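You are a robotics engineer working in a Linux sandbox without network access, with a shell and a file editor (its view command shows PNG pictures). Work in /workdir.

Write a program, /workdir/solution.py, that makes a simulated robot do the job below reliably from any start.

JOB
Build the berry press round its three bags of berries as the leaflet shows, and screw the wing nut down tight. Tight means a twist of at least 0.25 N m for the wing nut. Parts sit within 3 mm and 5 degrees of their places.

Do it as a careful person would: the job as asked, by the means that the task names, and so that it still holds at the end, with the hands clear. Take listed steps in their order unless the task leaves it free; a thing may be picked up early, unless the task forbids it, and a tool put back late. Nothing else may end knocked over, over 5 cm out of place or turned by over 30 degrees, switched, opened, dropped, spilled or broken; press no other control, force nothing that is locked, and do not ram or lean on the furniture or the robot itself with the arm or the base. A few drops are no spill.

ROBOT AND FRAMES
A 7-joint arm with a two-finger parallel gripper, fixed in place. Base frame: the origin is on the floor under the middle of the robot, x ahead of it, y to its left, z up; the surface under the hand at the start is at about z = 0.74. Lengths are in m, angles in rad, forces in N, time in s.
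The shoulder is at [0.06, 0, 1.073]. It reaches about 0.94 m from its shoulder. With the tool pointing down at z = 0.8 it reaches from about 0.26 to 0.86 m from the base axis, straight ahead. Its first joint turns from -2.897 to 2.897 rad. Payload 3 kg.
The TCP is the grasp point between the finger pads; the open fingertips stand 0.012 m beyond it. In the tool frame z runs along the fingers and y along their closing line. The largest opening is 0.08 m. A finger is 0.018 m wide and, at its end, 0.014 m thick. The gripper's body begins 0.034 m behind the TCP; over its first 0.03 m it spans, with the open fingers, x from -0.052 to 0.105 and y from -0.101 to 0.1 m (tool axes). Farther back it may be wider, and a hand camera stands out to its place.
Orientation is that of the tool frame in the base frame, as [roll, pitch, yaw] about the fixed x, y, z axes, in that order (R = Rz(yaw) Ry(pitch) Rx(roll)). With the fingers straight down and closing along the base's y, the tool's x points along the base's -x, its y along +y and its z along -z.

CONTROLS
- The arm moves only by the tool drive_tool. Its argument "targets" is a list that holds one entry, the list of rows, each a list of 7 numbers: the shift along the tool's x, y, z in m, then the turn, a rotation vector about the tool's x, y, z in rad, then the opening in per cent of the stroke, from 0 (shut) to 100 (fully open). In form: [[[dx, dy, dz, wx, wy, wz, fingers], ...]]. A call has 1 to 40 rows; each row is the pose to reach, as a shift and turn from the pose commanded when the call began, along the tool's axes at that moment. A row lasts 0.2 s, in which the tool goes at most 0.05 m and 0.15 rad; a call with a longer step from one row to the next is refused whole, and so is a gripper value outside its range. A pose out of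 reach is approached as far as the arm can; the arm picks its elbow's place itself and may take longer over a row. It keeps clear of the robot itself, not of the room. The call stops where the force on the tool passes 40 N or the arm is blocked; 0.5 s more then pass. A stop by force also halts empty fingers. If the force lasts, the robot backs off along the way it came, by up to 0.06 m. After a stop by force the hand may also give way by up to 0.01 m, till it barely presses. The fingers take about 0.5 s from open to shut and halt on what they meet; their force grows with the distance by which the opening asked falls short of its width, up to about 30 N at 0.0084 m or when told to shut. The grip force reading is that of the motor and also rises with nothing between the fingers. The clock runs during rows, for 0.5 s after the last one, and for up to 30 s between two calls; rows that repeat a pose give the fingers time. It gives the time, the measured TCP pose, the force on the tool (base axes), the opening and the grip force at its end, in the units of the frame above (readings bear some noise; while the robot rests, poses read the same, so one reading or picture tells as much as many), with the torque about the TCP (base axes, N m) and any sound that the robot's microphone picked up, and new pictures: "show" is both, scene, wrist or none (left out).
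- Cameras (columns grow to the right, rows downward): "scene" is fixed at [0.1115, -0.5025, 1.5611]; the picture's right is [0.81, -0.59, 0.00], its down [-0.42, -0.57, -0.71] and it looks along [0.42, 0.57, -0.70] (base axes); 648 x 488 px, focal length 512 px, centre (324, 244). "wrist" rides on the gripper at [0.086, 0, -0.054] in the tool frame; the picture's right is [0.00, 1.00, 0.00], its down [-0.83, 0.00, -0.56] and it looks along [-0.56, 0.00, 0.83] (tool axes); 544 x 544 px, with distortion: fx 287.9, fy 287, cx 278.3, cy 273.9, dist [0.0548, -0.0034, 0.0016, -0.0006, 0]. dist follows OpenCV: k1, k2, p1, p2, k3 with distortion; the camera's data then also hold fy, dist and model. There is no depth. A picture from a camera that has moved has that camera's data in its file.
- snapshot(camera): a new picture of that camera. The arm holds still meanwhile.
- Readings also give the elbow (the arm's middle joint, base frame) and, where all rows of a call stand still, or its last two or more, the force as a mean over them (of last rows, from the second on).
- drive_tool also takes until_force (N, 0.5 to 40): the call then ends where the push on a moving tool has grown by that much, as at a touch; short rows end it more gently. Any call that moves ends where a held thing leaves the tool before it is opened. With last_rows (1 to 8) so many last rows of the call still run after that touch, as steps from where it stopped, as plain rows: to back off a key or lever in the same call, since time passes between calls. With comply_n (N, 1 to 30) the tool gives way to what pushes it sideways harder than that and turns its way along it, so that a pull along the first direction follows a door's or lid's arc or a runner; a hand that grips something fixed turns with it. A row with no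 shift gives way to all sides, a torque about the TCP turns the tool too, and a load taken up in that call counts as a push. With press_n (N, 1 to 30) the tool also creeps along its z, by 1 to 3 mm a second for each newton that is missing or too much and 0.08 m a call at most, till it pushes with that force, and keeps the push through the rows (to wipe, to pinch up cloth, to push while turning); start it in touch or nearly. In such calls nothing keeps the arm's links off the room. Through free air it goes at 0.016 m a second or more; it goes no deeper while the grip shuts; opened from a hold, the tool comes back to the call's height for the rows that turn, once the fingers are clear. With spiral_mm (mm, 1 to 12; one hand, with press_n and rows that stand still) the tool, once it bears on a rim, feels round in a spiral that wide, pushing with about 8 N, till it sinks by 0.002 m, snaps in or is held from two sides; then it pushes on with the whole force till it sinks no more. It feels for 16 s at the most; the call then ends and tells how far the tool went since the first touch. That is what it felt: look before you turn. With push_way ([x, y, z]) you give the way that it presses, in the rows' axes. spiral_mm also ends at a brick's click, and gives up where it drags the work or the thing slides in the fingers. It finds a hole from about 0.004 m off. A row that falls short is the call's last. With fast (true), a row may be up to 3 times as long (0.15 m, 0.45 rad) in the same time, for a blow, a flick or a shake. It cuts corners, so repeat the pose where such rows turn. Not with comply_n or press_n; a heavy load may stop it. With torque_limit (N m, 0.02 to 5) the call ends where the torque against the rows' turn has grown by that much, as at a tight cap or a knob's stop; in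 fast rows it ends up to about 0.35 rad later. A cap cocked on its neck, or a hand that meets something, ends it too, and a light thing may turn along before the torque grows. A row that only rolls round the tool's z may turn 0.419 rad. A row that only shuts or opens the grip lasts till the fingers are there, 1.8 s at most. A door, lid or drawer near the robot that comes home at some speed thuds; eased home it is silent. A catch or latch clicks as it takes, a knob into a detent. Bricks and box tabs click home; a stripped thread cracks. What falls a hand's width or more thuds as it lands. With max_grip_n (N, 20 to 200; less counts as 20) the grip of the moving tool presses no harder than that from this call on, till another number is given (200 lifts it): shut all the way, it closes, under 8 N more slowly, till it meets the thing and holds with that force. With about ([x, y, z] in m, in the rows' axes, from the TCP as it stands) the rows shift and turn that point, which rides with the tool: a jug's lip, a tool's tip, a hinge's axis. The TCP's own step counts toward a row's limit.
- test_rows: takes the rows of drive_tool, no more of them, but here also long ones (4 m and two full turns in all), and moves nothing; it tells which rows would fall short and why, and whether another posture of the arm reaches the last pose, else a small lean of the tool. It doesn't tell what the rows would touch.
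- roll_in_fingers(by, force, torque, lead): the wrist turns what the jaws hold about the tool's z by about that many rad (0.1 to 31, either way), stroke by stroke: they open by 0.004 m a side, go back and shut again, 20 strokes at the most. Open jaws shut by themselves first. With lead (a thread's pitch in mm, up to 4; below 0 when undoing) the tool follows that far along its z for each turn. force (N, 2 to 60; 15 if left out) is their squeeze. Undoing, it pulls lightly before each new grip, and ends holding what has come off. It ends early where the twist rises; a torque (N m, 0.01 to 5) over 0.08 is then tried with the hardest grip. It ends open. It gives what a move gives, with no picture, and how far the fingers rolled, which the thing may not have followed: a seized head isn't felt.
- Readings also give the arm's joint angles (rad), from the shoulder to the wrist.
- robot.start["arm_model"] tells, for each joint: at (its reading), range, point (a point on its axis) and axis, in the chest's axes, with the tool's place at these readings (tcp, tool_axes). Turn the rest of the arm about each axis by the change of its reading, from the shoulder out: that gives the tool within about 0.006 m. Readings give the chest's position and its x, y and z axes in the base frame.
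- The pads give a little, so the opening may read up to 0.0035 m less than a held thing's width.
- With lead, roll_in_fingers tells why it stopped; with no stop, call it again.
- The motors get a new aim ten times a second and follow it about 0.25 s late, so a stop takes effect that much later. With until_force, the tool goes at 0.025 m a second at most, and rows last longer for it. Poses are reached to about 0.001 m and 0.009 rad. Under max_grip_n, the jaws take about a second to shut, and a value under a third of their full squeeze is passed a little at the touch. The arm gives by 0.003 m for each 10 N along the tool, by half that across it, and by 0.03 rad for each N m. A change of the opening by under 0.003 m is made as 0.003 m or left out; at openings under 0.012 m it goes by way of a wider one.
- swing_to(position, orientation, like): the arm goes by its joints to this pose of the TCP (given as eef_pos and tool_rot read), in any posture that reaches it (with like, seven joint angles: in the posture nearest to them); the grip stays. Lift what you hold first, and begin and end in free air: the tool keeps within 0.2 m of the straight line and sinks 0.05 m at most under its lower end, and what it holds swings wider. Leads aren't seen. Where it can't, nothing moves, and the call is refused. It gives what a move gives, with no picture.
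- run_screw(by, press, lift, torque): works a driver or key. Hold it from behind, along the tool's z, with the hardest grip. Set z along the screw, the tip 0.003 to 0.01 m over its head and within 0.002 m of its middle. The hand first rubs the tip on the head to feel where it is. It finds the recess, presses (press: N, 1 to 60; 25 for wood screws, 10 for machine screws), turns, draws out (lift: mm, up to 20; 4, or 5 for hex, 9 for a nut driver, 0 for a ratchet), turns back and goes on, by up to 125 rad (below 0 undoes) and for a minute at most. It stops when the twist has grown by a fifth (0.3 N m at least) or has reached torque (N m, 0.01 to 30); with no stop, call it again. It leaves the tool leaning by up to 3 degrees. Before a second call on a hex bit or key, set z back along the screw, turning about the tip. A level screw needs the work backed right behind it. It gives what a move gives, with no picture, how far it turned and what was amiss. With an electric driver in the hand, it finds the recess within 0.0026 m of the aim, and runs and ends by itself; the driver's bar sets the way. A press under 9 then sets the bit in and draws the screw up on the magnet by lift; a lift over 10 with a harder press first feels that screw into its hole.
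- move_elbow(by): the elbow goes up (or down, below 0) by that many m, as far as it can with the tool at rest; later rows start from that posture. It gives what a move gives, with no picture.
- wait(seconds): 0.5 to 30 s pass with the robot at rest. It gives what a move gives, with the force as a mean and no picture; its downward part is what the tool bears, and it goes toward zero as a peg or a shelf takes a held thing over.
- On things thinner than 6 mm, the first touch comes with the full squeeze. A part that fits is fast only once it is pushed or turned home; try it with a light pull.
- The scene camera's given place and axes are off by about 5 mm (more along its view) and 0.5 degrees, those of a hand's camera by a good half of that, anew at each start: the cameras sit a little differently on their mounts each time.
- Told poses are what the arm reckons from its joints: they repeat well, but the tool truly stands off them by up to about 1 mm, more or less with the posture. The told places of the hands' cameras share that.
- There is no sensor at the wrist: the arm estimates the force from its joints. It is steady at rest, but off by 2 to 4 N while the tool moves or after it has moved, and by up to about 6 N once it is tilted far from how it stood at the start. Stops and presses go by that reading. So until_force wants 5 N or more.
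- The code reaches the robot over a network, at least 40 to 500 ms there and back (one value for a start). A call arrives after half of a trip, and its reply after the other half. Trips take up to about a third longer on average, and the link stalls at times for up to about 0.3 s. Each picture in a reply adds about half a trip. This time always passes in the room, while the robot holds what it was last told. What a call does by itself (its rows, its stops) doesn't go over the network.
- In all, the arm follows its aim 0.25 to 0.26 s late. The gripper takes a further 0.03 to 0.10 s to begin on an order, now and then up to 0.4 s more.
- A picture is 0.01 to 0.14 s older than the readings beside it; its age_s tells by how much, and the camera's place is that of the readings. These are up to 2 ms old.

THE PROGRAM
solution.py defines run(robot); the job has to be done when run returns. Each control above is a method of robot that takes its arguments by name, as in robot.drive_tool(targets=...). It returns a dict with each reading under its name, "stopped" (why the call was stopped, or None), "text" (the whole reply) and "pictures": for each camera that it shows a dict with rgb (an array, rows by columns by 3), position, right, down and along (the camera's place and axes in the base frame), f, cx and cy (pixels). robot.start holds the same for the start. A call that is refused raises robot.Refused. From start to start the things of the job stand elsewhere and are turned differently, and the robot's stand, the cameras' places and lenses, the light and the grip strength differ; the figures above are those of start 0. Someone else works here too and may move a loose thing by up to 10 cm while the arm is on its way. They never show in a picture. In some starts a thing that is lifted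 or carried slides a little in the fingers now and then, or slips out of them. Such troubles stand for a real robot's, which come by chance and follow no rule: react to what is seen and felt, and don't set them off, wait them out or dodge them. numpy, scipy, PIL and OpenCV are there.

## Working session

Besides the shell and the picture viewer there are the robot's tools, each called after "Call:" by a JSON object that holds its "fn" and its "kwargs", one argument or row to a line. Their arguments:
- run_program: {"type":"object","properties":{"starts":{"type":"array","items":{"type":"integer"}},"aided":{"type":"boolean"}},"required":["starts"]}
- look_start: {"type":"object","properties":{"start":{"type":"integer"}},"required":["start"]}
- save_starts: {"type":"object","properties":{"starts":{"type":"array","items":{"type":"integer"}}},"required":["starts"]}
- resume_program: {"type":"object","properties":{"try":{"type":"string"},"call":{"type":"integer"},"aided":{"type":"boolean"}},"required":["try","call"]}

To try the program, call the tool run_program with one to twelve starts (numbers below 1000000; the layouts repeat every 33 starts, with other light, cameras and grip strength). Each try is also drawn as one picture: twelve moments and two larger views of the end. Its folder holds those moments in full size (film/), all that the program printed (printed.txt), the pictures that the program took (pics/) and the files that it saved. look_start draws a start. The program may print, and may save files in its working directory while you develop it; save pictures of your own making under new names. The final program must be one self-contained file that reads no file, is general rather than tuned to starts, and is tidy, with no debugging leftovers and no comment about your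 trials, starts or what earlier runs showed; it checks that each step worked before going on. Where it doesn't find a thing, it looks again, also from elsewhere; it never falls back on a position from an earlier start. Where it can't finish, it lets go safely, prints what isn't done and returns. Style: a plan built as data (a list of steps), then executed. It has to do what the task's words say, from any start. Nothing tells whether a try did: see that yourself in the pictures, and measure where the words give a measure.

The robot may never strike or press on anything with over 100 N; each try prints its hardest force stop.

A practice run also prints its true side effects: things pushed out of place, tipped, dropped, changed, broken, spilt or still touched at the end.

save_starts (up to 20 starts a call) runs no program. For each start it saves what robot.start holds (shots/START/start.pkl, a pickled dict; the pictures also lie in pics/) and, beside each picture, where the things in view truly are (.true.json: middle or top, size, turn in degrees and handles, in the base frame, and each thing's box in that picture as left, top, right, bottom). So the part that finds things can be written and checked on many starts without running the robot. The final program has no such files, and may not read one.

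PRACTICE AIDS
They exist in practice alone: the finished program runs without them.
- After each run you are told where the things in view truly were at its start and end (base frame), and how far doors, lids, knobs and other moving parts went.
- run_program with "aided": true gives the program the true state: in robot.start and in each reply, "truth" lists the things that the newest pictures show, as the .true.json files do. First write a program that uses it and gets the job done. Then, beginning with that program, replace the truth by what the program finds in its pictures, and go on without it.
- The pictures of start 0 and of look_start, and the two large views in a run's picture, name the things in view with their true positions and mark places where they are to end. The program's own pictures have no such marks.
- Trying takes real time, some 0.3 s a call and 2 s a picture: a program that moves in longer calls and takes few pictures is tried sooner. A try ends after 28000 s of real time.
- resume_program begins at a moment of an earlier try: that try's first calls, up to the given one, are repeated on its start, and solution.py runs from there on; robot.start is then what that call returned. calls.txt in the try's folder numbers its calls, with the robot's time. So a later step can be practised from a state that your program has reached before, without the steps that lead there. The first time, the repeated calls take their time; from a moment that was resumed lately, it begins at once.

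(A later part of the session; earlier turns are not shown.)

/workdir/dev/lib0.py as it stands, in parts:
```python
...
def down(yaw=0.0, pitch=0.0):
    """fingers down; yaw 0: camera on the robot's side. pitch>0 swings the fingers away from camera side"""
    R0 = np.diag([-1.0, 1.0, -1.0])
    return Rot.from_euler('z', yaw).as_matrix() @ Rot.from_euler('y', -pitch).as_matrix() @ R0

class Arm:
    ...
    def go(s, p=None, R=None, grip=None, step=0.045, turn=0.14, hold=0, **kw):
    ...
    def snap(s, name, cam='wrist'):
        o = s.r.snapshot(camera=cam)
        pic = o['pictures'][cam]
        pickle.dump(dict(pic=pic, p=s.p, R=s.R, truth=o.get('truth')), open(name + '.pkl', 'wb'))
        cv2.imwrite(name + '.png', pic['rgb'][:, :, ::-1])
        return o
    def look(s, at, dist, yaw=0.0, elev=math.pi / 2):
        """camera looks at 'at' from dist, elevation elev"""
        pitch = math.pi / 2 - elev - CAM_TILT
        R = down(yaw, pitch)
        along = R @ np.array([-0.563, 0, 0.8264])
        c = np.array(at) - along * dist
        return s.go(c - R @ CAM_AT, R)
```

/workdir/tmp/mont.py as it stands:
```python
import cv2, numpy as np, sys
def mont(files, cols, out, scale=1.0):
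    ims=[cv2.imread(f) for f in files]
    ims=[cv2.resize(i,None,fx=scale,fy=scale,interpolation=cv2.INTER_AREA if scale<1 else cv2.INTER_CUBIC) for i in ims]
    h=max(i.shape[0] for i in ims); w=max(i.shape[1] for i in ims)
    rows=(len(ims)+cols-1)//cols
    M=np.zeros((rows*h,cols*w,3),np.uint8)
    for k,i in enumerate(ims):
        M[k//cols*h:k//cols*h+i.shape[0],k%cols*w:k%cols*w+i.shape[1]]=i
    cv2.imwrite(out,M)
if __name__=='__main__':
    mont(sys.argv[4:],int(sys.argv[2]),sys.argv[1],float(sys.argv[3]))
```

Call:
{"fn": "run_program", "kwargs": {
  "starts": [0],
  "aided": true
}}

```text
start 0: the program ran to its end; ended at 35 s after 30 calls; force stops 0; side effects: none; picture: runs/004_start0/film.png
truly, at the start (base frame, m): berry press pan middle [0.601, 0.091, 0.837], turned -85.0 degrees; muslin berry bag middle [0.737, 0.487, 0.783], turned -95.0 degrees; muslin berry bag middle [0.729, 0.397, 0.783], turned -95.0 degrees; muslin berry bag middle [0.722, 0.307, 0.783], turned -95.0 degrees; press stave middle [0.558, 0.511, 0.801], turned -95.0 degrees; press stave middle [0.554, 0.461, 0.801], turned -95.0 degrees; press stave middle [0.55, 0.411, 0.801], turned -95.0 degrees; press stave middle [0.546, 0.361, 0.801], turned -95.0 degrees; press stave middle [0.542, 0.312, 0.801], turned -95.0 degrees; press stave middle [0.643, 0.504, 0.801], turned -95.0 degrees; press stave middle [0.639, 0.454, 0.801], turned -95.0 degrees; press stave middle [0.635, 0.404, 0.801], turned -95.0 degrees; press stave middle [0.631, 0.355, 0.801], turned -95.0 degrees; press stave middle [0.627, 0.305, 0.801], turned -95.0 degrees; basket hoop middle [0.694, -0.197, 0.754], turned -91.0 degrees; pressing board middle [0.534, -0.179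, 0.758], turned -91.0 degrees
truly, at the end (base frame, m): berry press pan middle [0.601, 0.091, 0.837], turned -85.0 degrees; muslin berry bag middle [0.737, 0.487, 0.783], turned -95.0 degrees; muslin berry bag middle [0.729, 0.397, 0.783], turned -95.0 degrees; muslin berry bag middle [0.722, 0.307, 0.783], turned -95.0 degrees; press stave middle [0.542, 0.312, 0.801], turned -95.0 degrees; press stave middle [0.631, 0.355, 0.801], turned -95.0 degrees; press stave middle [0.627, 0.305, 0.801], turned -95.0 degrees; basket hoop middle [0.694, -0.197, 0.754], turned -91.0 degrees; pressing board middle [0.534, -0.179, 0.758], turned -91.0 degrees; pressing block middle [0.7, -0.334, 0.759], turned -91.0 degrees; thrust washer middle [0.615, -0.336, 0.755], turned -91.0 degrees; wing nut middle [0.53, -0.316, 0.76], turned -91.0 degrees; press staves tray middle [0.625, 0.405, 0.752], turned -95.0 degrees; berry press parts tray middle [0.626, -0.242, 0.747], turned -91.0 degrees
 -0.255, 2.293, -0.089, 1.178, 0.295] None 1.8
clock: 1.8
eef_pos: [0.5002, 0.0994, 1.1198]
tool_rot: [3.14, 0.0, -3.14]
wrist_force: [-0.4, -0.3, -0.8]
wrist_torque: [-0.17, 0.19, -0.1]
finger_gap: 0.0801
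grip_force: 0.2
joint angles: [0.503, -0.339, -0.255, 2.293, -0.089, 1.178, 0.295]
elbow: [0.044, -0.033, 1.3981]
joints allow a turn about the tool's z of: [1.92, -4.712]
chest position: [-0.0001, -0.0001, 1.073]
chest axes: [[1.0, -0.0001, -0.0001], [0.0001, 1.0, 0.0], [0.0001, 0.0, 1.0]]
dict_keys(['stopped', 'text', 'clock', 'eef_pos', 'tool_rot', 'wrist_force', 'wrist_torque', 'finger_gap', 'grip_force', 'joint angles', 'elbow', "joints allow a turn about the tool's z of", 'chest position', 'chest axes', 'truth', 'pictures'])
leaf [0.6722, 0.1199, 1.0575] [-3.138, 0.529, -3.142] [0.449, 0.063, -0.26, 2.22, -0.246, 0.351, 0.403] None 3.4
taken dict_keys(['stopped', 'text', 'taken', 'truth', 'pictures'])
leaf [0.7722, 0.2004, 1.0506] [3.142, 0.541, 3.14] [0.51, 0.401, -0.25, 1.775, -0.134, 0.461, 0.414] None 4.8
leaf [0.7721, 0.0408, 1.0502] [3.133, 0.538, -3.14] [0.218, 0.316, -0.168, 1.906, 0.061, 0.387, 0.019] None 6.3
up [0.5507, 0.0996, 1.1198] [-3.134, 0.009, 3.14] [0.33, -0.18, -0.119, 2.147, -0.033, 1.168, 0.227] None 8.3
pan [0.6398, 0.0957, 1.0153] [3.138, -0.609, -3.138] [0.237, 0.59, -0.141, 1.337, 0.14, 1.827, 0.086] None 10.0
pan [0.6416, 0.095, 0.9072] [3.136, -0.598, -3.136] [0.232, 0.689, -0.129, 1.454, 0.145, 1.602, 0.065] None 11.4
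up [0.5486, 0.1015, 1.1204] [-3.14, 0.003, 3.133] [0.328, -0.183, -0.115, 2.147, -0.026, 1.173, 0.234] None 13.3
parts [0.662, -0.2402, 0.9879] [3.142, -0.595, -3.138] [-0.108, 0.867, -0.374, 0.99, 0.044, 1.873, -0.44] None 15.7
parts [0.661, -0.3303, 0.8574] [-3.138, -0.599, -3.14] [-0.283, 1.206, -0.353, 0.71, 0.051, 1.789, -0.508] None 17.9
parts [0.5634, -0.3292, 0.8498] [3.14, 0.276, 3.133] [-0.433, 0.443, -0.129, 2.159, 0.586, 0.36, -1.068] None 20.3
parts [0.5331, -0.191, 0.8756] [-3.138, 0.271, -3.14] [-0.213, 0.187, -0.124, 2.505, 0.511, 0.222, -0.822] None 22.6
up [0.5486, 0.1, 1.1211] [3.138, 0.002, -3.139] [0.122, -0.183, 0.073, 2.147, 0.019, 1.175, 0.183] None 25.3
stave [0.6493, 0.3582, 1.0321] [-3.14, -0.501, -3.14] [0.4, 1.04, 0.218, 0.529, 0.073, 2.018, 0.567] None 27.6
stave [0.456, 0.4097, 0.9128] [3.14, 0.27, 3.137] [0.576, 0.244, 0.239, 2.255, -0.525, 0.517, 1.25] None 31.0
pan [0.4779, 0.0952, 0.9342] [-3.133, 0.36, 3.14] [0.077, -0.188, 0.112, 2.827, -0.354, 0.161, 0.534] None 35.3
```

```bash
cd /workdir; ls runs/004_start0 runs/004_start0/* | head -80; cd runs/004_start0; python3 ../../tmp/mont.py ../../tmp/m1.png 3 1.2 $(find . -name 'leaf?.png' | sort)
```

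```text
runs/004_start0/calls.txt
runs/004_start0/film.png
runs/004_start0/leaf0.pkl
runs/004_start0/leaf0.png
runs/004_start0/leaf1.pkl
runs/004_start0/leaf1.png
runs/004_start0/leaf2.pkl
runs/004_start0/leaf2.png
runs/004_start0/pan0.pkl
runs/004_start0/pan0.png
runs/004_start0/pan1.pkl
runs/004_start0/pan1.png
runs/004_start0/pan2.pkl
runs/004_start0/pan2.png
runs/004_start0/parts0.pkl
runs/004_start0/parts0.png
runs/004_start0/parts1.pkl
runs/004_start0/parts1.png
runs/004_start0/parts2.pkl
runs/004_start0/parts2.png
runs/004_start0/parts3.pkl
runs/004_start0/parts3.png
runs/004_start0/printed.txt
runs/004_start0/solution.py
runs/004_start0/stave0.pkl
runs/004_start0/stave0.png
runs/004_start0/stave1.pkl
runs/004_start0/stave1.png

runs/004_start0:
calls.txt
film
film.png
leaf0.pkl
leaf0.png
leaf1.pkl
leaf1.png
leaf2.pkl
leaf2.png
pan0.pkl
pan0.png
pan1.pkl
pan1.png
pan2.pkl
pan2.png
parts0.pkl
parts0.png
parts1.pkl
parts1.png
parts2.pkl
parts2.png
parts3.pkl
parts3.png
pics
printed.txt
solution.py
stave0.pkl
stave0.png
stave1.pkl
stave1.png

runs/004_start0/film:
00_0s.png
01_6s.png
02_6s.png
03_11s.png
04_11s.png
05_18s.png
06_18s.png
07_25s.png
08_25s.png
09_31s.png
10_31s.png
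11_35s.png

runs/004_start0/pics:
000_scene.json
000_scene.png
000_wrist.json
000_wrist.png
```

View /workdir/tmp/m1.png

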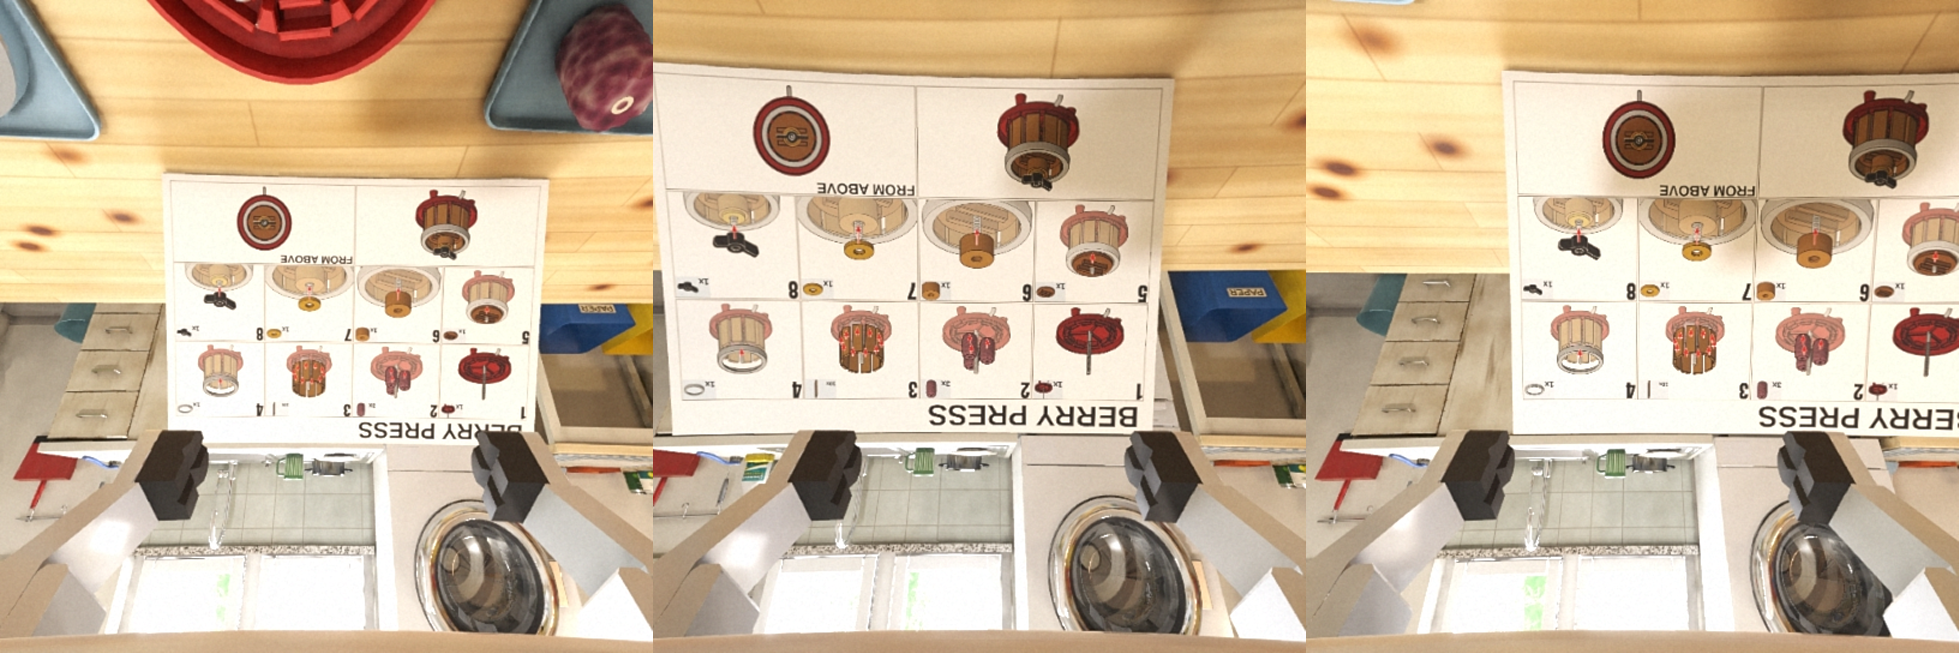

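```bash
cd /workdir/runs/004_start0; python3 ../../tmp/mont.py ../../tmp/m1.png 3 1.2 pan0.png pan1.png pan2.png parts0.png parts1.png parts2.png parts3.png stave0.png stave1.png; python3 -c "
import pickle
seen=set()
for n in 'pan1 parts1 parts2 stave0 leaf1'.split():
    for t in pickle.load(open(n+'.pkl','rb'))['truth']:
        if t['name'] not in seen: print(t); seen.add(t['name'])
"; cat calls.txt | head -8
```

```text
{'name': 'berry press pan', 'centre': [0.601, 0.091, 0.837], 'size': [0.208, 0.235, 0.194], 'yaw': -85.0, 'tilt': 0, 'foot_top_z': [0.74, 0.934]}
{'name': 'muslin berry bag', 'centre': [0.737, 0.487, 0.783], 'size': [0.048, 0.047, 0.078], 'yaw': -95.0, 'tilt': 0, 'foot_top_z': [0.744, 0.822]}
{'name': 'press stave', 'centre': [0.558, 0.511, 0.801], 'size': [0.01, 0.034, 0.115], 'yaw': -95.0, 'tilt': 0, 'foot_top_z': [0.744, 0.859]}
{'name': 'basket hoop', 'centre': [0.694, -0.197, 0.754], 'size': [0.166, 0.166, 0.021], 'yaw': -91.0, 'tilt': 0, 'foot_top_z': [0.744, 0.765]}
{'name': 'pressing board', 'centre': [0.534, -0.179, 0.758], 'size': [0.123, 0.123, 0.028], 'yaw': -91.0, 'tilt': 0, 'foot_top_z': [0.744, 0.772]}
1 1.8 s drive_tool
2 3.4 s drive_tool
3 3.4 s snapshot
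4 4.8 s drive_tool
5 4.9 s snapshot
6 6.3 s drive_tool
7 6.4 s snapshot
8 8.3 s drive_tool
```

View /workdir/tmp/m1.png

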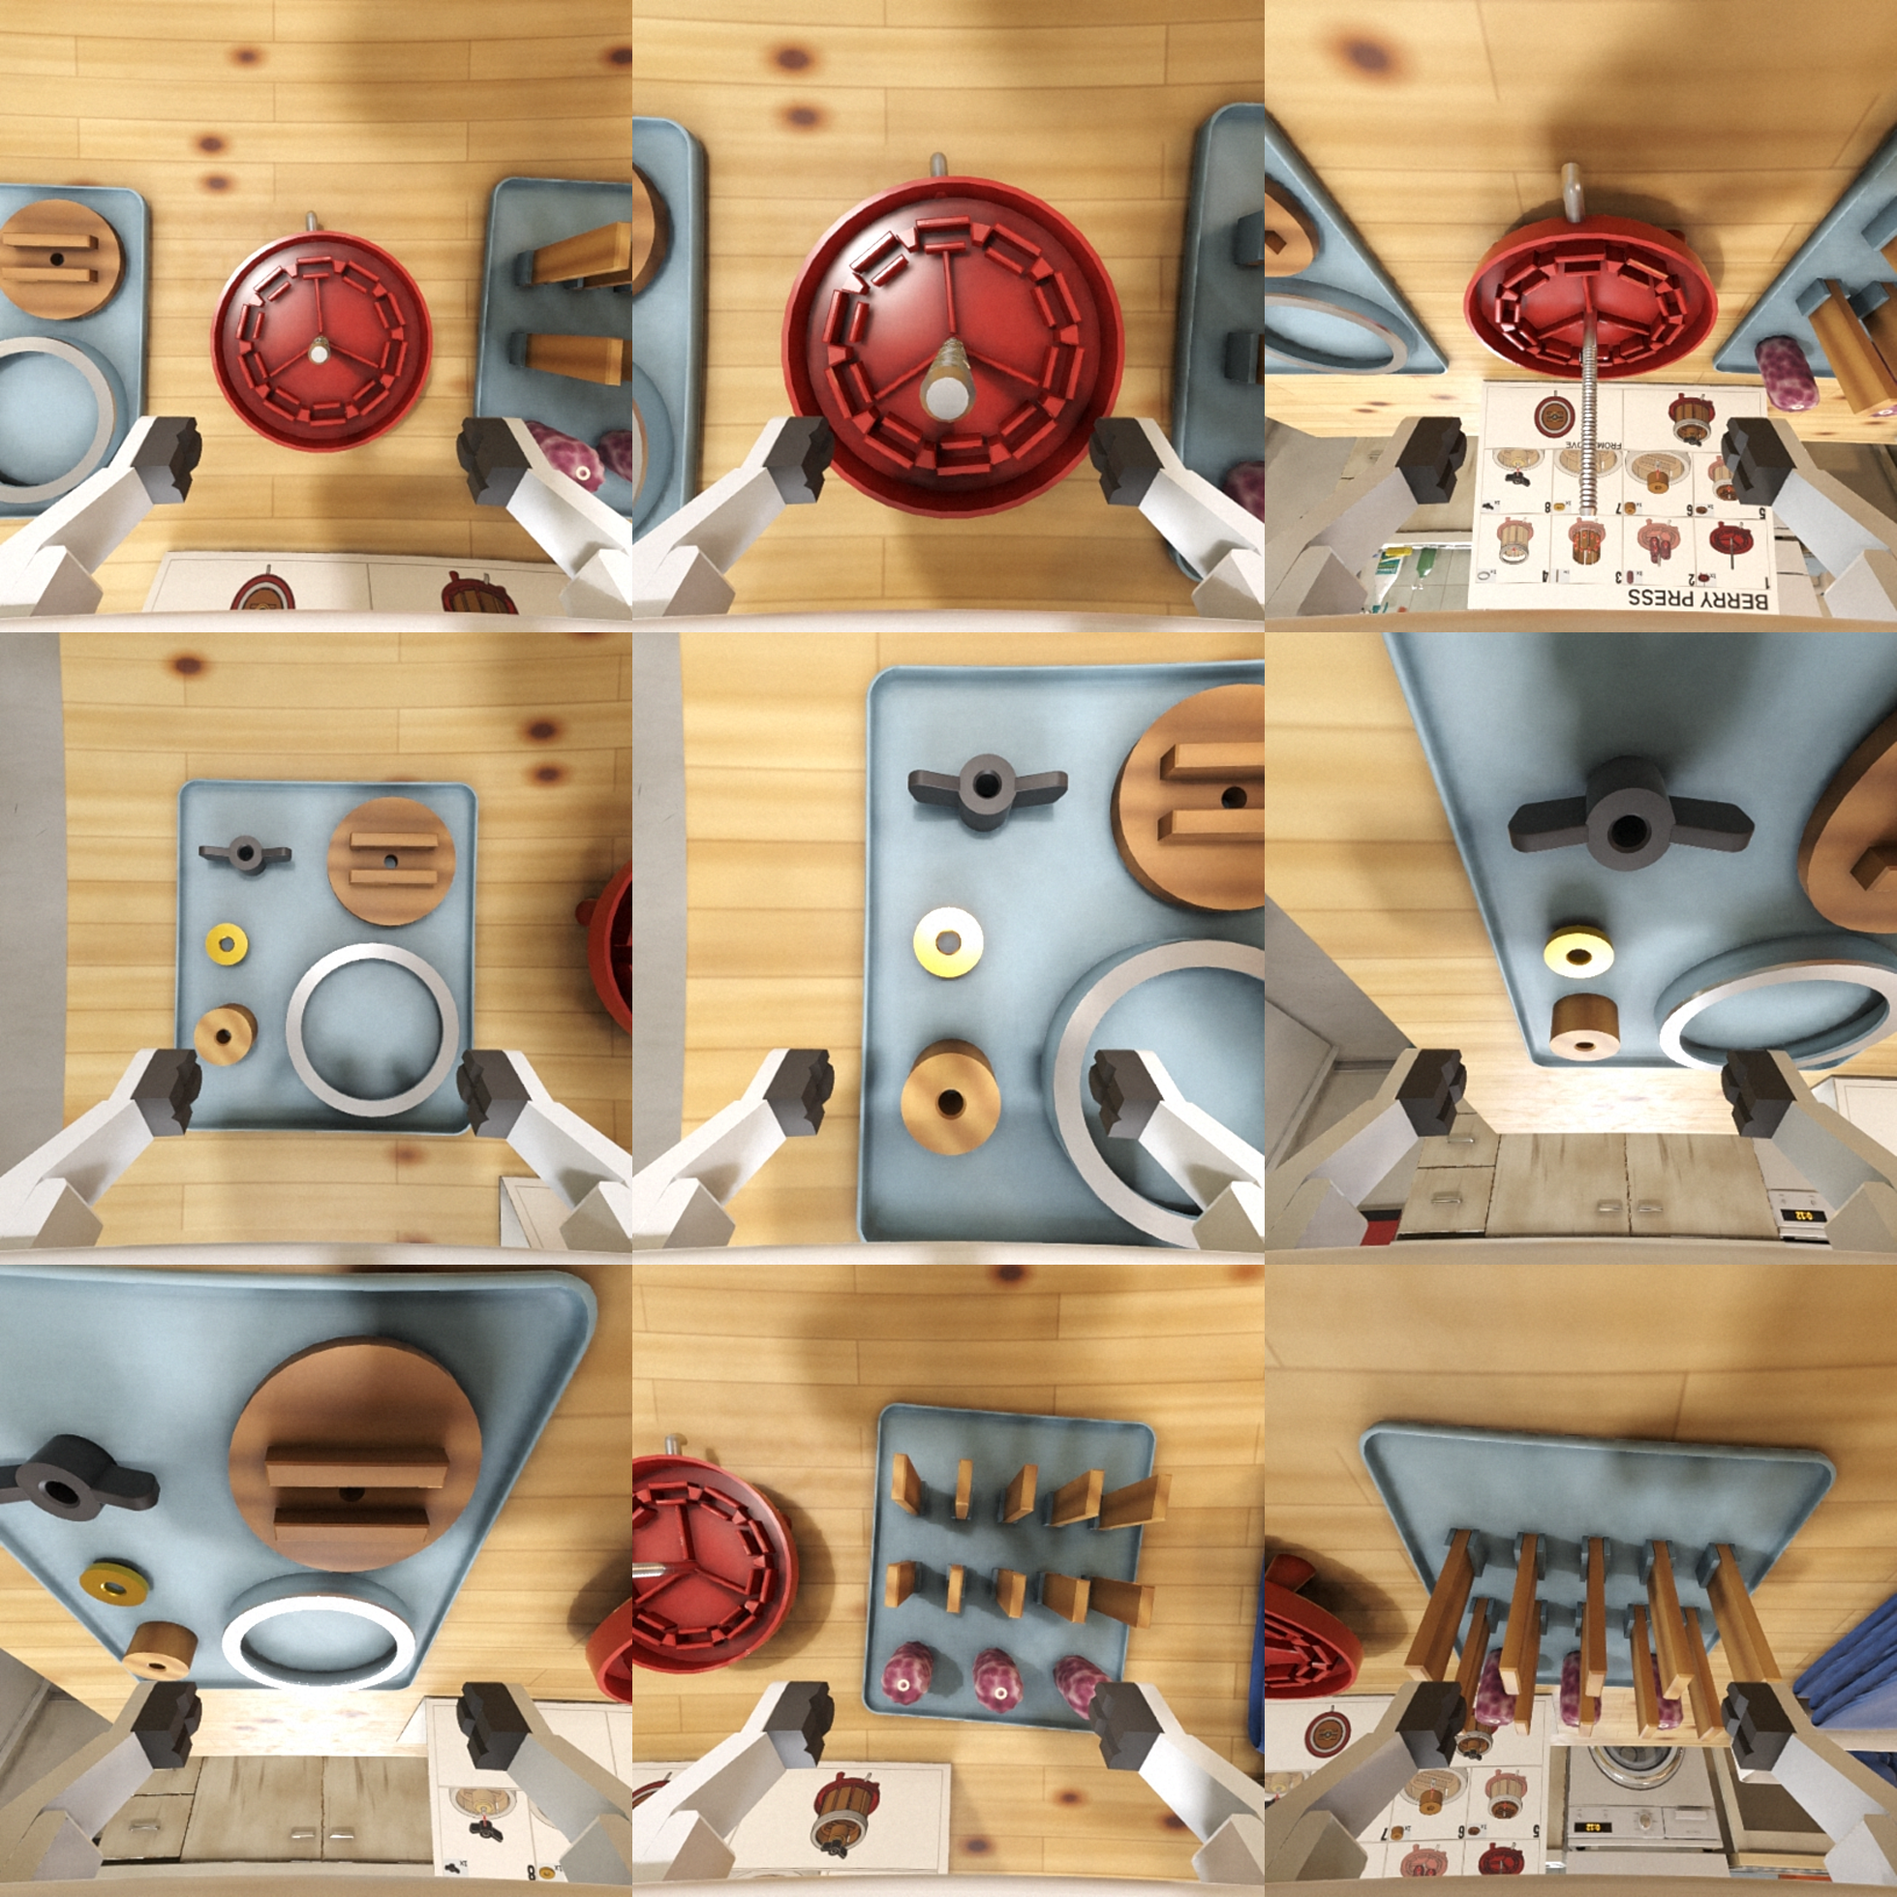

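```bash
cd /workdir; cat > dev/geo.py <<'E'
import numpy as np, cv2, pickle, math
class Cam:
    def __init__(s, pic):
        s.rgb = pic['rgb']; s.c = np.array(pic['position'], float)
        M = np.array([pic['right'], pic['down'], pic['along']], float)
        u, _, vt = np.linalg.svd(M); s.M = u @ vt
        s.K = np.array([[pic['f'], 0, pic['cx']], [0, pic.get('fy', pic['f']), pic['cy']], [0, 0, 1.0]])
        s.d = np.array(pic.get('dist', np.zeros(5)), float)
    def px(s, P):
        P = np.asarray(P, float); q = (P - s.c) @ s.M.T
        x, y = q[..., 0] / q[..., 2], q[..., 1] / q[..., 2]
        k1, k2, p1, p2, k3 = s.d; r = x * x + y * y
        g = 1 + r * (k1 + r * (k2 + r * k3))
        xd = x * g + 2 * p1 * x * y + p2 * (r + 2 * x * x); yd = y * g + p1 * (r + 2 * y * y) + 2 * p2 * x * y
        return np.stack([s.K[0, 0] * xd + s.K[0, 2], s.K[1, 1] * yd + s.K[1, 2]], -1)
    def ray(s, uv):
        uv = np.asarray(uv, float)
        n = cv2.undistortPoints(uv.reshape(-1, 1, 2), s.K, s.d).reshape(-1, 2)
        return (np.c_[n, np.ones(len(n))] @ s.M).reshape(uv.shape[:-1] + (3,))
    def at(s, uv, z):
        r = s.ray(uv); return s.c + r * ((z - s.c[2]) / r[..., 2])[..., None]
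    def plane(s, o, ex, ey, w, h, res):
        X, Y = np.meshgrid((np.arange(w) - w / 2) * res, (np.arange(h) - h / 2) * res)
        P = np.array(o) + X[..., None] * np.array(ex) + Y[..., None] * np.array(ey)
        uv = s.px(P).astype(np.float32)
        return cv2.remap(s.rgb, uv[..., 0], uv[..., 1], cv2.INTER_CUBIC)
def load(f):
    d = pickle.load(open(f, 'rb')); c = Cam(d['pic']); c.p = d['p']; c.R = d['R']; c.truth = d.get('truth'); return c
def tri(cams, uvs):
    A = np.zeros((3, 3)); b = np.zeros(3)
    for c, uv in zip(cams, uvs):
        r = c.ray(np.array(uv, float)); r /= np.linalg.norm(r); Q = np.eye(3) - np.outer(r, r); A += Q; b += Q @ c.c
    P = np.linalg.solve(A, b)
    return P, [np.round(c.px(P) - uv, 1) for c, uv in zip(cams, uvs)]
def grid(img, res, step=0.005, lab=2):
    img = img.copy(); h, w = img.shape[:2]; o = img.copy(); n = int(max(w, h) * res / step)
    for k in range(-n, n + 1):
        x = int(round(w / 2 + k * step / res)); y = int(round(h / 2 + k * step / res))
        col = (0, 255, 255) if k % lab == 0 else (0, 255, 0)
        cv2.line(o, (x, 0), (x, h), col, 1); cv2.line(o, (0, y), (w, y), col, 1)
    img = cv2.addWeighted(img, 0.72, o, 0.28, 0)
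    for k in range(-n, n + 1):
        if k % lab == 0:
            x = int(round(w / 2 + k * step / res)); y = int(round(h / 2 + k * step / res))
            cv2.putText(img, '%d' % round(k * step * 1000), (x + 1, 11), 0, 0.38, (255, 255, 255), 1)
            cv2.putText(img, '%d' % round(k * step * 1000), (1, y - 1), 0, 0.38, (255, 255, 255), 1)
    return img
def save(f, img): cv2.imwrite(f, np.ascontiguousarray(img[:, :, ::-1]))
E
cd dev; python3 -c "
from geo import *
R='../runs/004_start0/'
a,b,c=[load(R+f'leaf{i}.pkl') for i in range(3)]
s=1.2
for n,u in dict(c1=[(549,180),(1174-653,79)],c2=[(165,174),None,(1503-1306,70)],mid=[(355,263),(917-653,197),(1762-1306,198)],top=[(441,417),(1024-653,401),(1868-1306,399)]).items():
    cs=[q for q,w in zip((a,b,c),u) if w]; print(n,tri(cs,[np.array(w)/s for w in u if w]))
print([ (len(load(R+n+'.pkl').truth)) for n in ('parts1','pan1','leaf1')])
"
```

```text
c1 (array([0.8483961 , 0.35166413, 0.74808594]), [array([-0.3,  0.2]), array([ 0.4, -0.3])])
c2 (array([ 0.84257938, -0.06571325,  0.74301618]), [array([-1.3, -0.7]), array([1.7, 1.3])])
mid (array([0.88782066, 0.1428114 , 0.82968994]), [array([0.1, 1.5]), array([ 0.5, -0.9]), array([-0.6, -1.2])])
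top (array([0.96505837, 0.23459197, 0.98237448]), [array([-3.3,  0.8]), array([ 2.5, -2.1]), array([2.2, 1. ])])
[16, 16, 16]
```

```bash
cd /workdir; cat > dev/e2.py <<'E'
def run(robot):
    a = Arm(robot)
    def rep(t): print(t, a.last['eef_pos'], a.last['tool_rot'], a.last['stopped'])
    a.go([0.6, 0.14, 1.1], down())
    o=np.array([0.8455,0,0.745]); up=np.array([0.45,0,0.893])
    for i,(s,y) in enumerate([(0.22,0.245),(0.22,0.04),(0.14,0.04),(0.14,0.245),(0.075,0.245),(0.075,0.04)]):
        a.look(o+up*s+[0,y,0], 0.14, 0, math.radians(27 if s>0.1 else 38)); rep('leaf'); a.snap('leaf%d'%i)
    a.go([0.72, 0.04, 1.05], down())
    a.go([0.55, 0.1, 1.05], down())
    c=np.array([0.613,0.092,0])
    a.go(c+[0,0,0.98], down()); rep('pan'); a.snap('pan0')
    a.go(c+[0.06,0,0.98], down()); rep('pan'); a.snap('pan1')
    a.go(c+[0.0,0.05,0.98], down(math.radians(70))); rep('pan'); a.snap('pan2')
    a.go(c+[0.0,-0.05,0.98], down(math.radians(-70))); rep('pan'); a.snap('pan3')
    a.go(c+[-0.085,0,0.98], down()); rep('pan'); a.snap('pan4')
    a.go(c+[-0.085,0,0.84], down()); rep('pan'); a.snap('pan5')
    a.go(c+[-0.13,0,0.84], down(0,0.4)); rep('pan'); a.snap('pan6')
    a.go(c+[-0.13,0,0.95], down(0,0.4)); rep('pan'); a.snap('pan7')
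    a.go(c+[-0.13,0,1.0], down()); 
    a.go(c+[0.0,0,1.0], down()); 
    a.look([0.545,0.087,0.78],0.2); rep('pan'); a.snap('pan8')
    a.go([0.55, 0.1, 1.05], down())
    a.go([0.55, -0.3, 1.0], down())
    a.look([0.615,-0.336,0.755],0.17,math.radians(90),math.radians(25)); rep('w'); a.snap('parts0')
    a.look([0.53,-0.316,0.76],0.17,math.radians(0),math.radians(25)); rep('w'); a.snap('parts1')
    a.go([0.55, -0.3, 0.9], down())
    a.go([0.694, -0.197, 0.85], down()); a.snap('parts2')
    a.go([0.64, -0.197, 0.80], down()); a.snap('parts3')
    a.go([0.534, -0.179, 0.82], down()); a.snap('parts4')
    a.go([0.53, -0.316, 0.82], down()); a.snap('parts5')
    a.go([0.615, -0.336, 0.81], down()); a.snap('parts6')
    a.go([0.70, -0.334, 0.82], down()); a.snap('parts7')
    a.go([0.55, -0.2, 1.05], down())
E
cat dev/lib0.py dev/e2.py > solution.py
```

```text
(no output)
```

Call:
{"fn": "run_program", "kwargs": {
  "starts": [0]
}}

```text
start 0: the program ran to its end; ended at 65 s after 55 calls; force stops 1, the hardest at 103 N; side effects: none; picture: runs/005_start0/film.png
truly, at the start (base frame, m): berry press pan middle [0.601, 0.091, 0.837], turned -85.0 degrees; muslin berry bag middle [0.737, 0.487, 0.783], turned -95.0 degrees; muslin berry bag middle [0.729, 0.397, 0.783], turned -95.0 degrees; muslin berry bag middle [0.722, 0.307, 0.783], turned -95.0 degrees; press stave middle [0.558, 0.511, 0.801], turned -95.0 degrees; press stave middle [0.554, 0.461, 0.801], turned -95.0 degrees; press stave middle [0.55, 0.411, 0.801], turned -95.0 degrees; press stave middle [0.546, 0.361, 0.801], turned -95.0 degrees; press stave middle [0.542, 0.312, 0.801], turned -95.0 degrees; press stave middle [0.643, 0.504, 0.801], turned -95.0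 degrees; press stave middle [0.639, 0.454, 0.801], turned -95.0 degrees; press stave middle [0.635, 0.404, 0.801], turned -95.0 degrees; press stave middle [0.631, 0.355, 0.801], turned -95.0 degrees; press stave middle [0.627, 0.305, 0.801], turned -95.0 degrees; basket hoop middle [0.694, -0.197, 0.754], turned -91.0 degrees; pressing board middle [0.534, -0.179, 0.758], turned -91.0 degrees
truly, at the end (base frame, m): berry press pan middle [0.601, 0.091, 0.837], turned -85.0 degrees; muslin berry bag middle [0.737, 0.487, 0.783], turned -95.0 degrees; muslin berry bag middle [0.729, 0.397, 0.783], turned -95.0 degrees; muslin berry bag middle [0.722, 0.307, 0.783], turned -95.0 degrees; press stave middle [0.558, 0.511, 0.801], turned -95.0 degrees; press stave middle [0.554, 0.461, 0.801], turned -95.0 degrees; press stave middle [0.55, 0.411, 0.801], turned -95.0 degrees; press stave middle [0.546, 0.361, 0.801], turned -95.0 degrees; press stave middle [0.542, 0.312, 0.801], turned -95.0 degrees; press stave middle [0.643, 0.504, 0.801], turned -95.0 degrees; press stave middle [0.639, 0.454, 0.801], turned -95.0 degrees; press stave middle [0.635, 0.404, 0.801], turned -95.0 degrees; press stave middle [0.631, 0.355, 0.801], turned -95.0 degrees; press stave middle [0.627, 0.305, 0.801], turned -95.0 degrees; basket hoop middle [0.694, -0.197, 0.754], turned -91.0 degrees; pressing board middle [0.534, -0.179, 0.758], turned -91.0 degrees
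leaf [0.9142, 0.2421, 1.0003] [3.141, 0.49, -3.142] None
leaf [0.9216, 0.0392, 0.9992] [3.138, 0.503, -3.141] None
leaf [0.8852, 0.0404, 0.9288] [3.14, 0.508, 3.142] None
leaf [0.8851, 0.2449, 0.9258] [-3.134, 0.491, 3.14] None
leaf [0.8669, 0.2451, 0.8736] [3.136, 0.312, -3.135] None
leaf [0.8662, 0.0393, 0.8728] [-3.14, 0.307, 3.135] None
pan [0.6133, 0.092, 0.98] [3.14, 0.001, 3.134] None
pan [0.6731, 0.092, 0.9804] [3.14, 0.0, -3.14] None
pan [0.6125, 0.1422, 0.9797] [-3.134, -0.002, -1.915] None
pan [0.6135, 0.0422, 0.9798] [-3.133, -0.002, 1.914] None
pan [0.5273, 0.0918, 0.9798] [-3.141, 0.002, -3.136] None
pan [0.5281, 0.0924, 0.8409] [3.14, 0.002, -3.14] None
pan [0.4838, 0.0918, 0.8393] [-3.14, 0.4, 3.135] None
pan [0.4826, 0.0918, 0.9495] [3.14, 0.403, -3.136] None
pan [0.5911, 0.0877, 0.9103] [3.131, -0.47, -3.138] stopped in row 5: the force on the tool passed its limit at 103 N (the readings are from after the stop); the commanded pose is now the measured one
w [0.6148, -0.3875, 0.8246] [-3.14, 0.536, -1.569] None
w [0.4781, -0.3158, 0.8302] [-3.139, 0.538, 3.137] None
```

```bash
cd /workdir/dev; python3 -c "
from geo import *
R='../runs/005_start0/'
ims=[]
o=np.array([0.8455,0,0.745]); up=np.array([0.45,0,0.893])
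for i,(s,y) in enumerate([(0.22,0.245),(0.22,0.04),(0.14,0.04),(0.14,0.245),(0.055,0.245),(0.055,0.04)]):
    c=load(R+f'leaf{i}.pkl')
    ims.append(c.plane(o+up*s+[0,y,0],[0,-1,0],-up,900,420,0.00025))
save('../tmp/m1.png',np.vstack([np.hstack([ims[0],ims[1]]),np.hstack([ims[3],ims[2]]),np.hstack([ims[4],ims[5]])]))
"
```

```text
(no output)
```

View /workdir/tmp/m1.png

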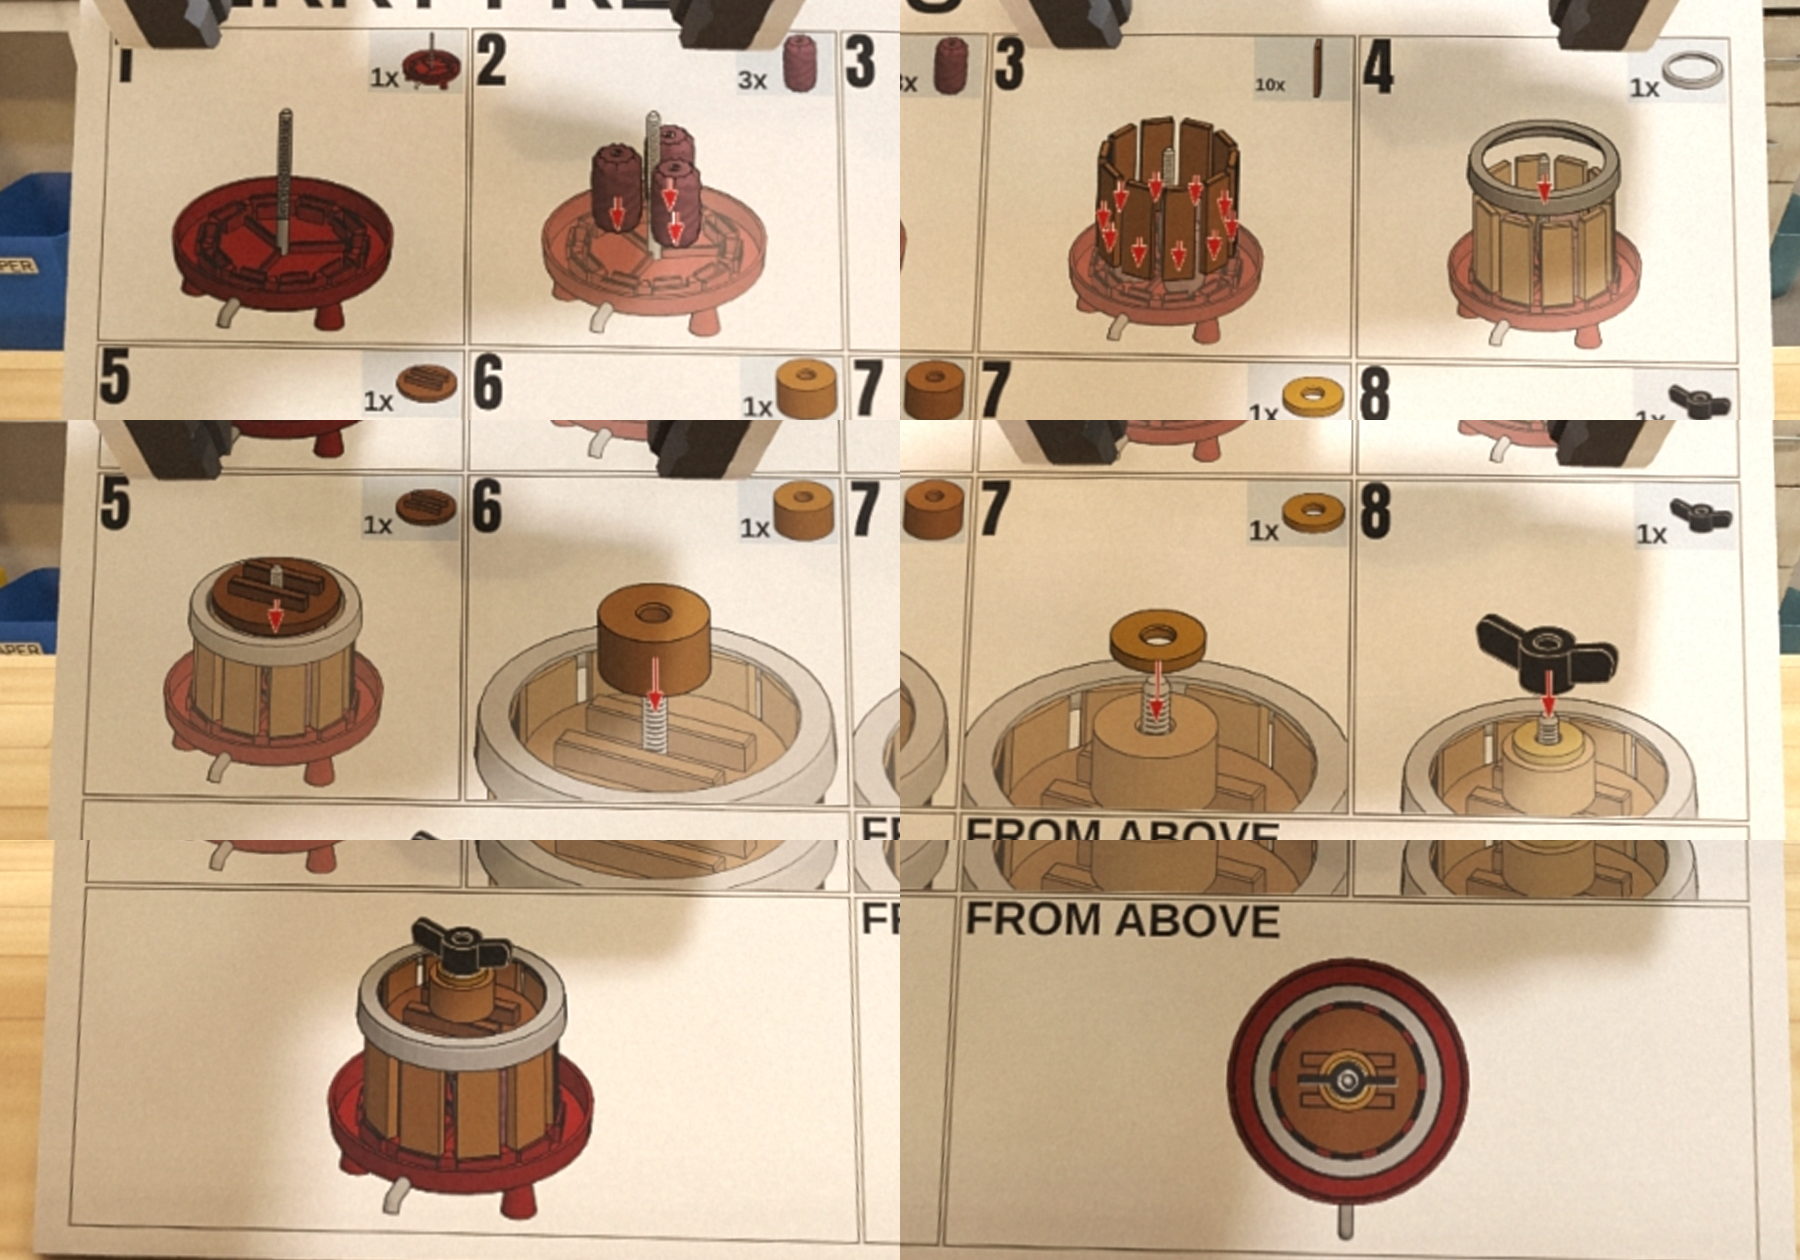

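```bash
cd /workdir/runs/005_start0; python3 ../../tmp/mont.py ../../tmp/m1.png 3 1.15 pan0.png pan1.png pan2.png pan5.png pan6.png pan7.png parts0.png parts1.png parts3.png
```

```text
(no output)
```

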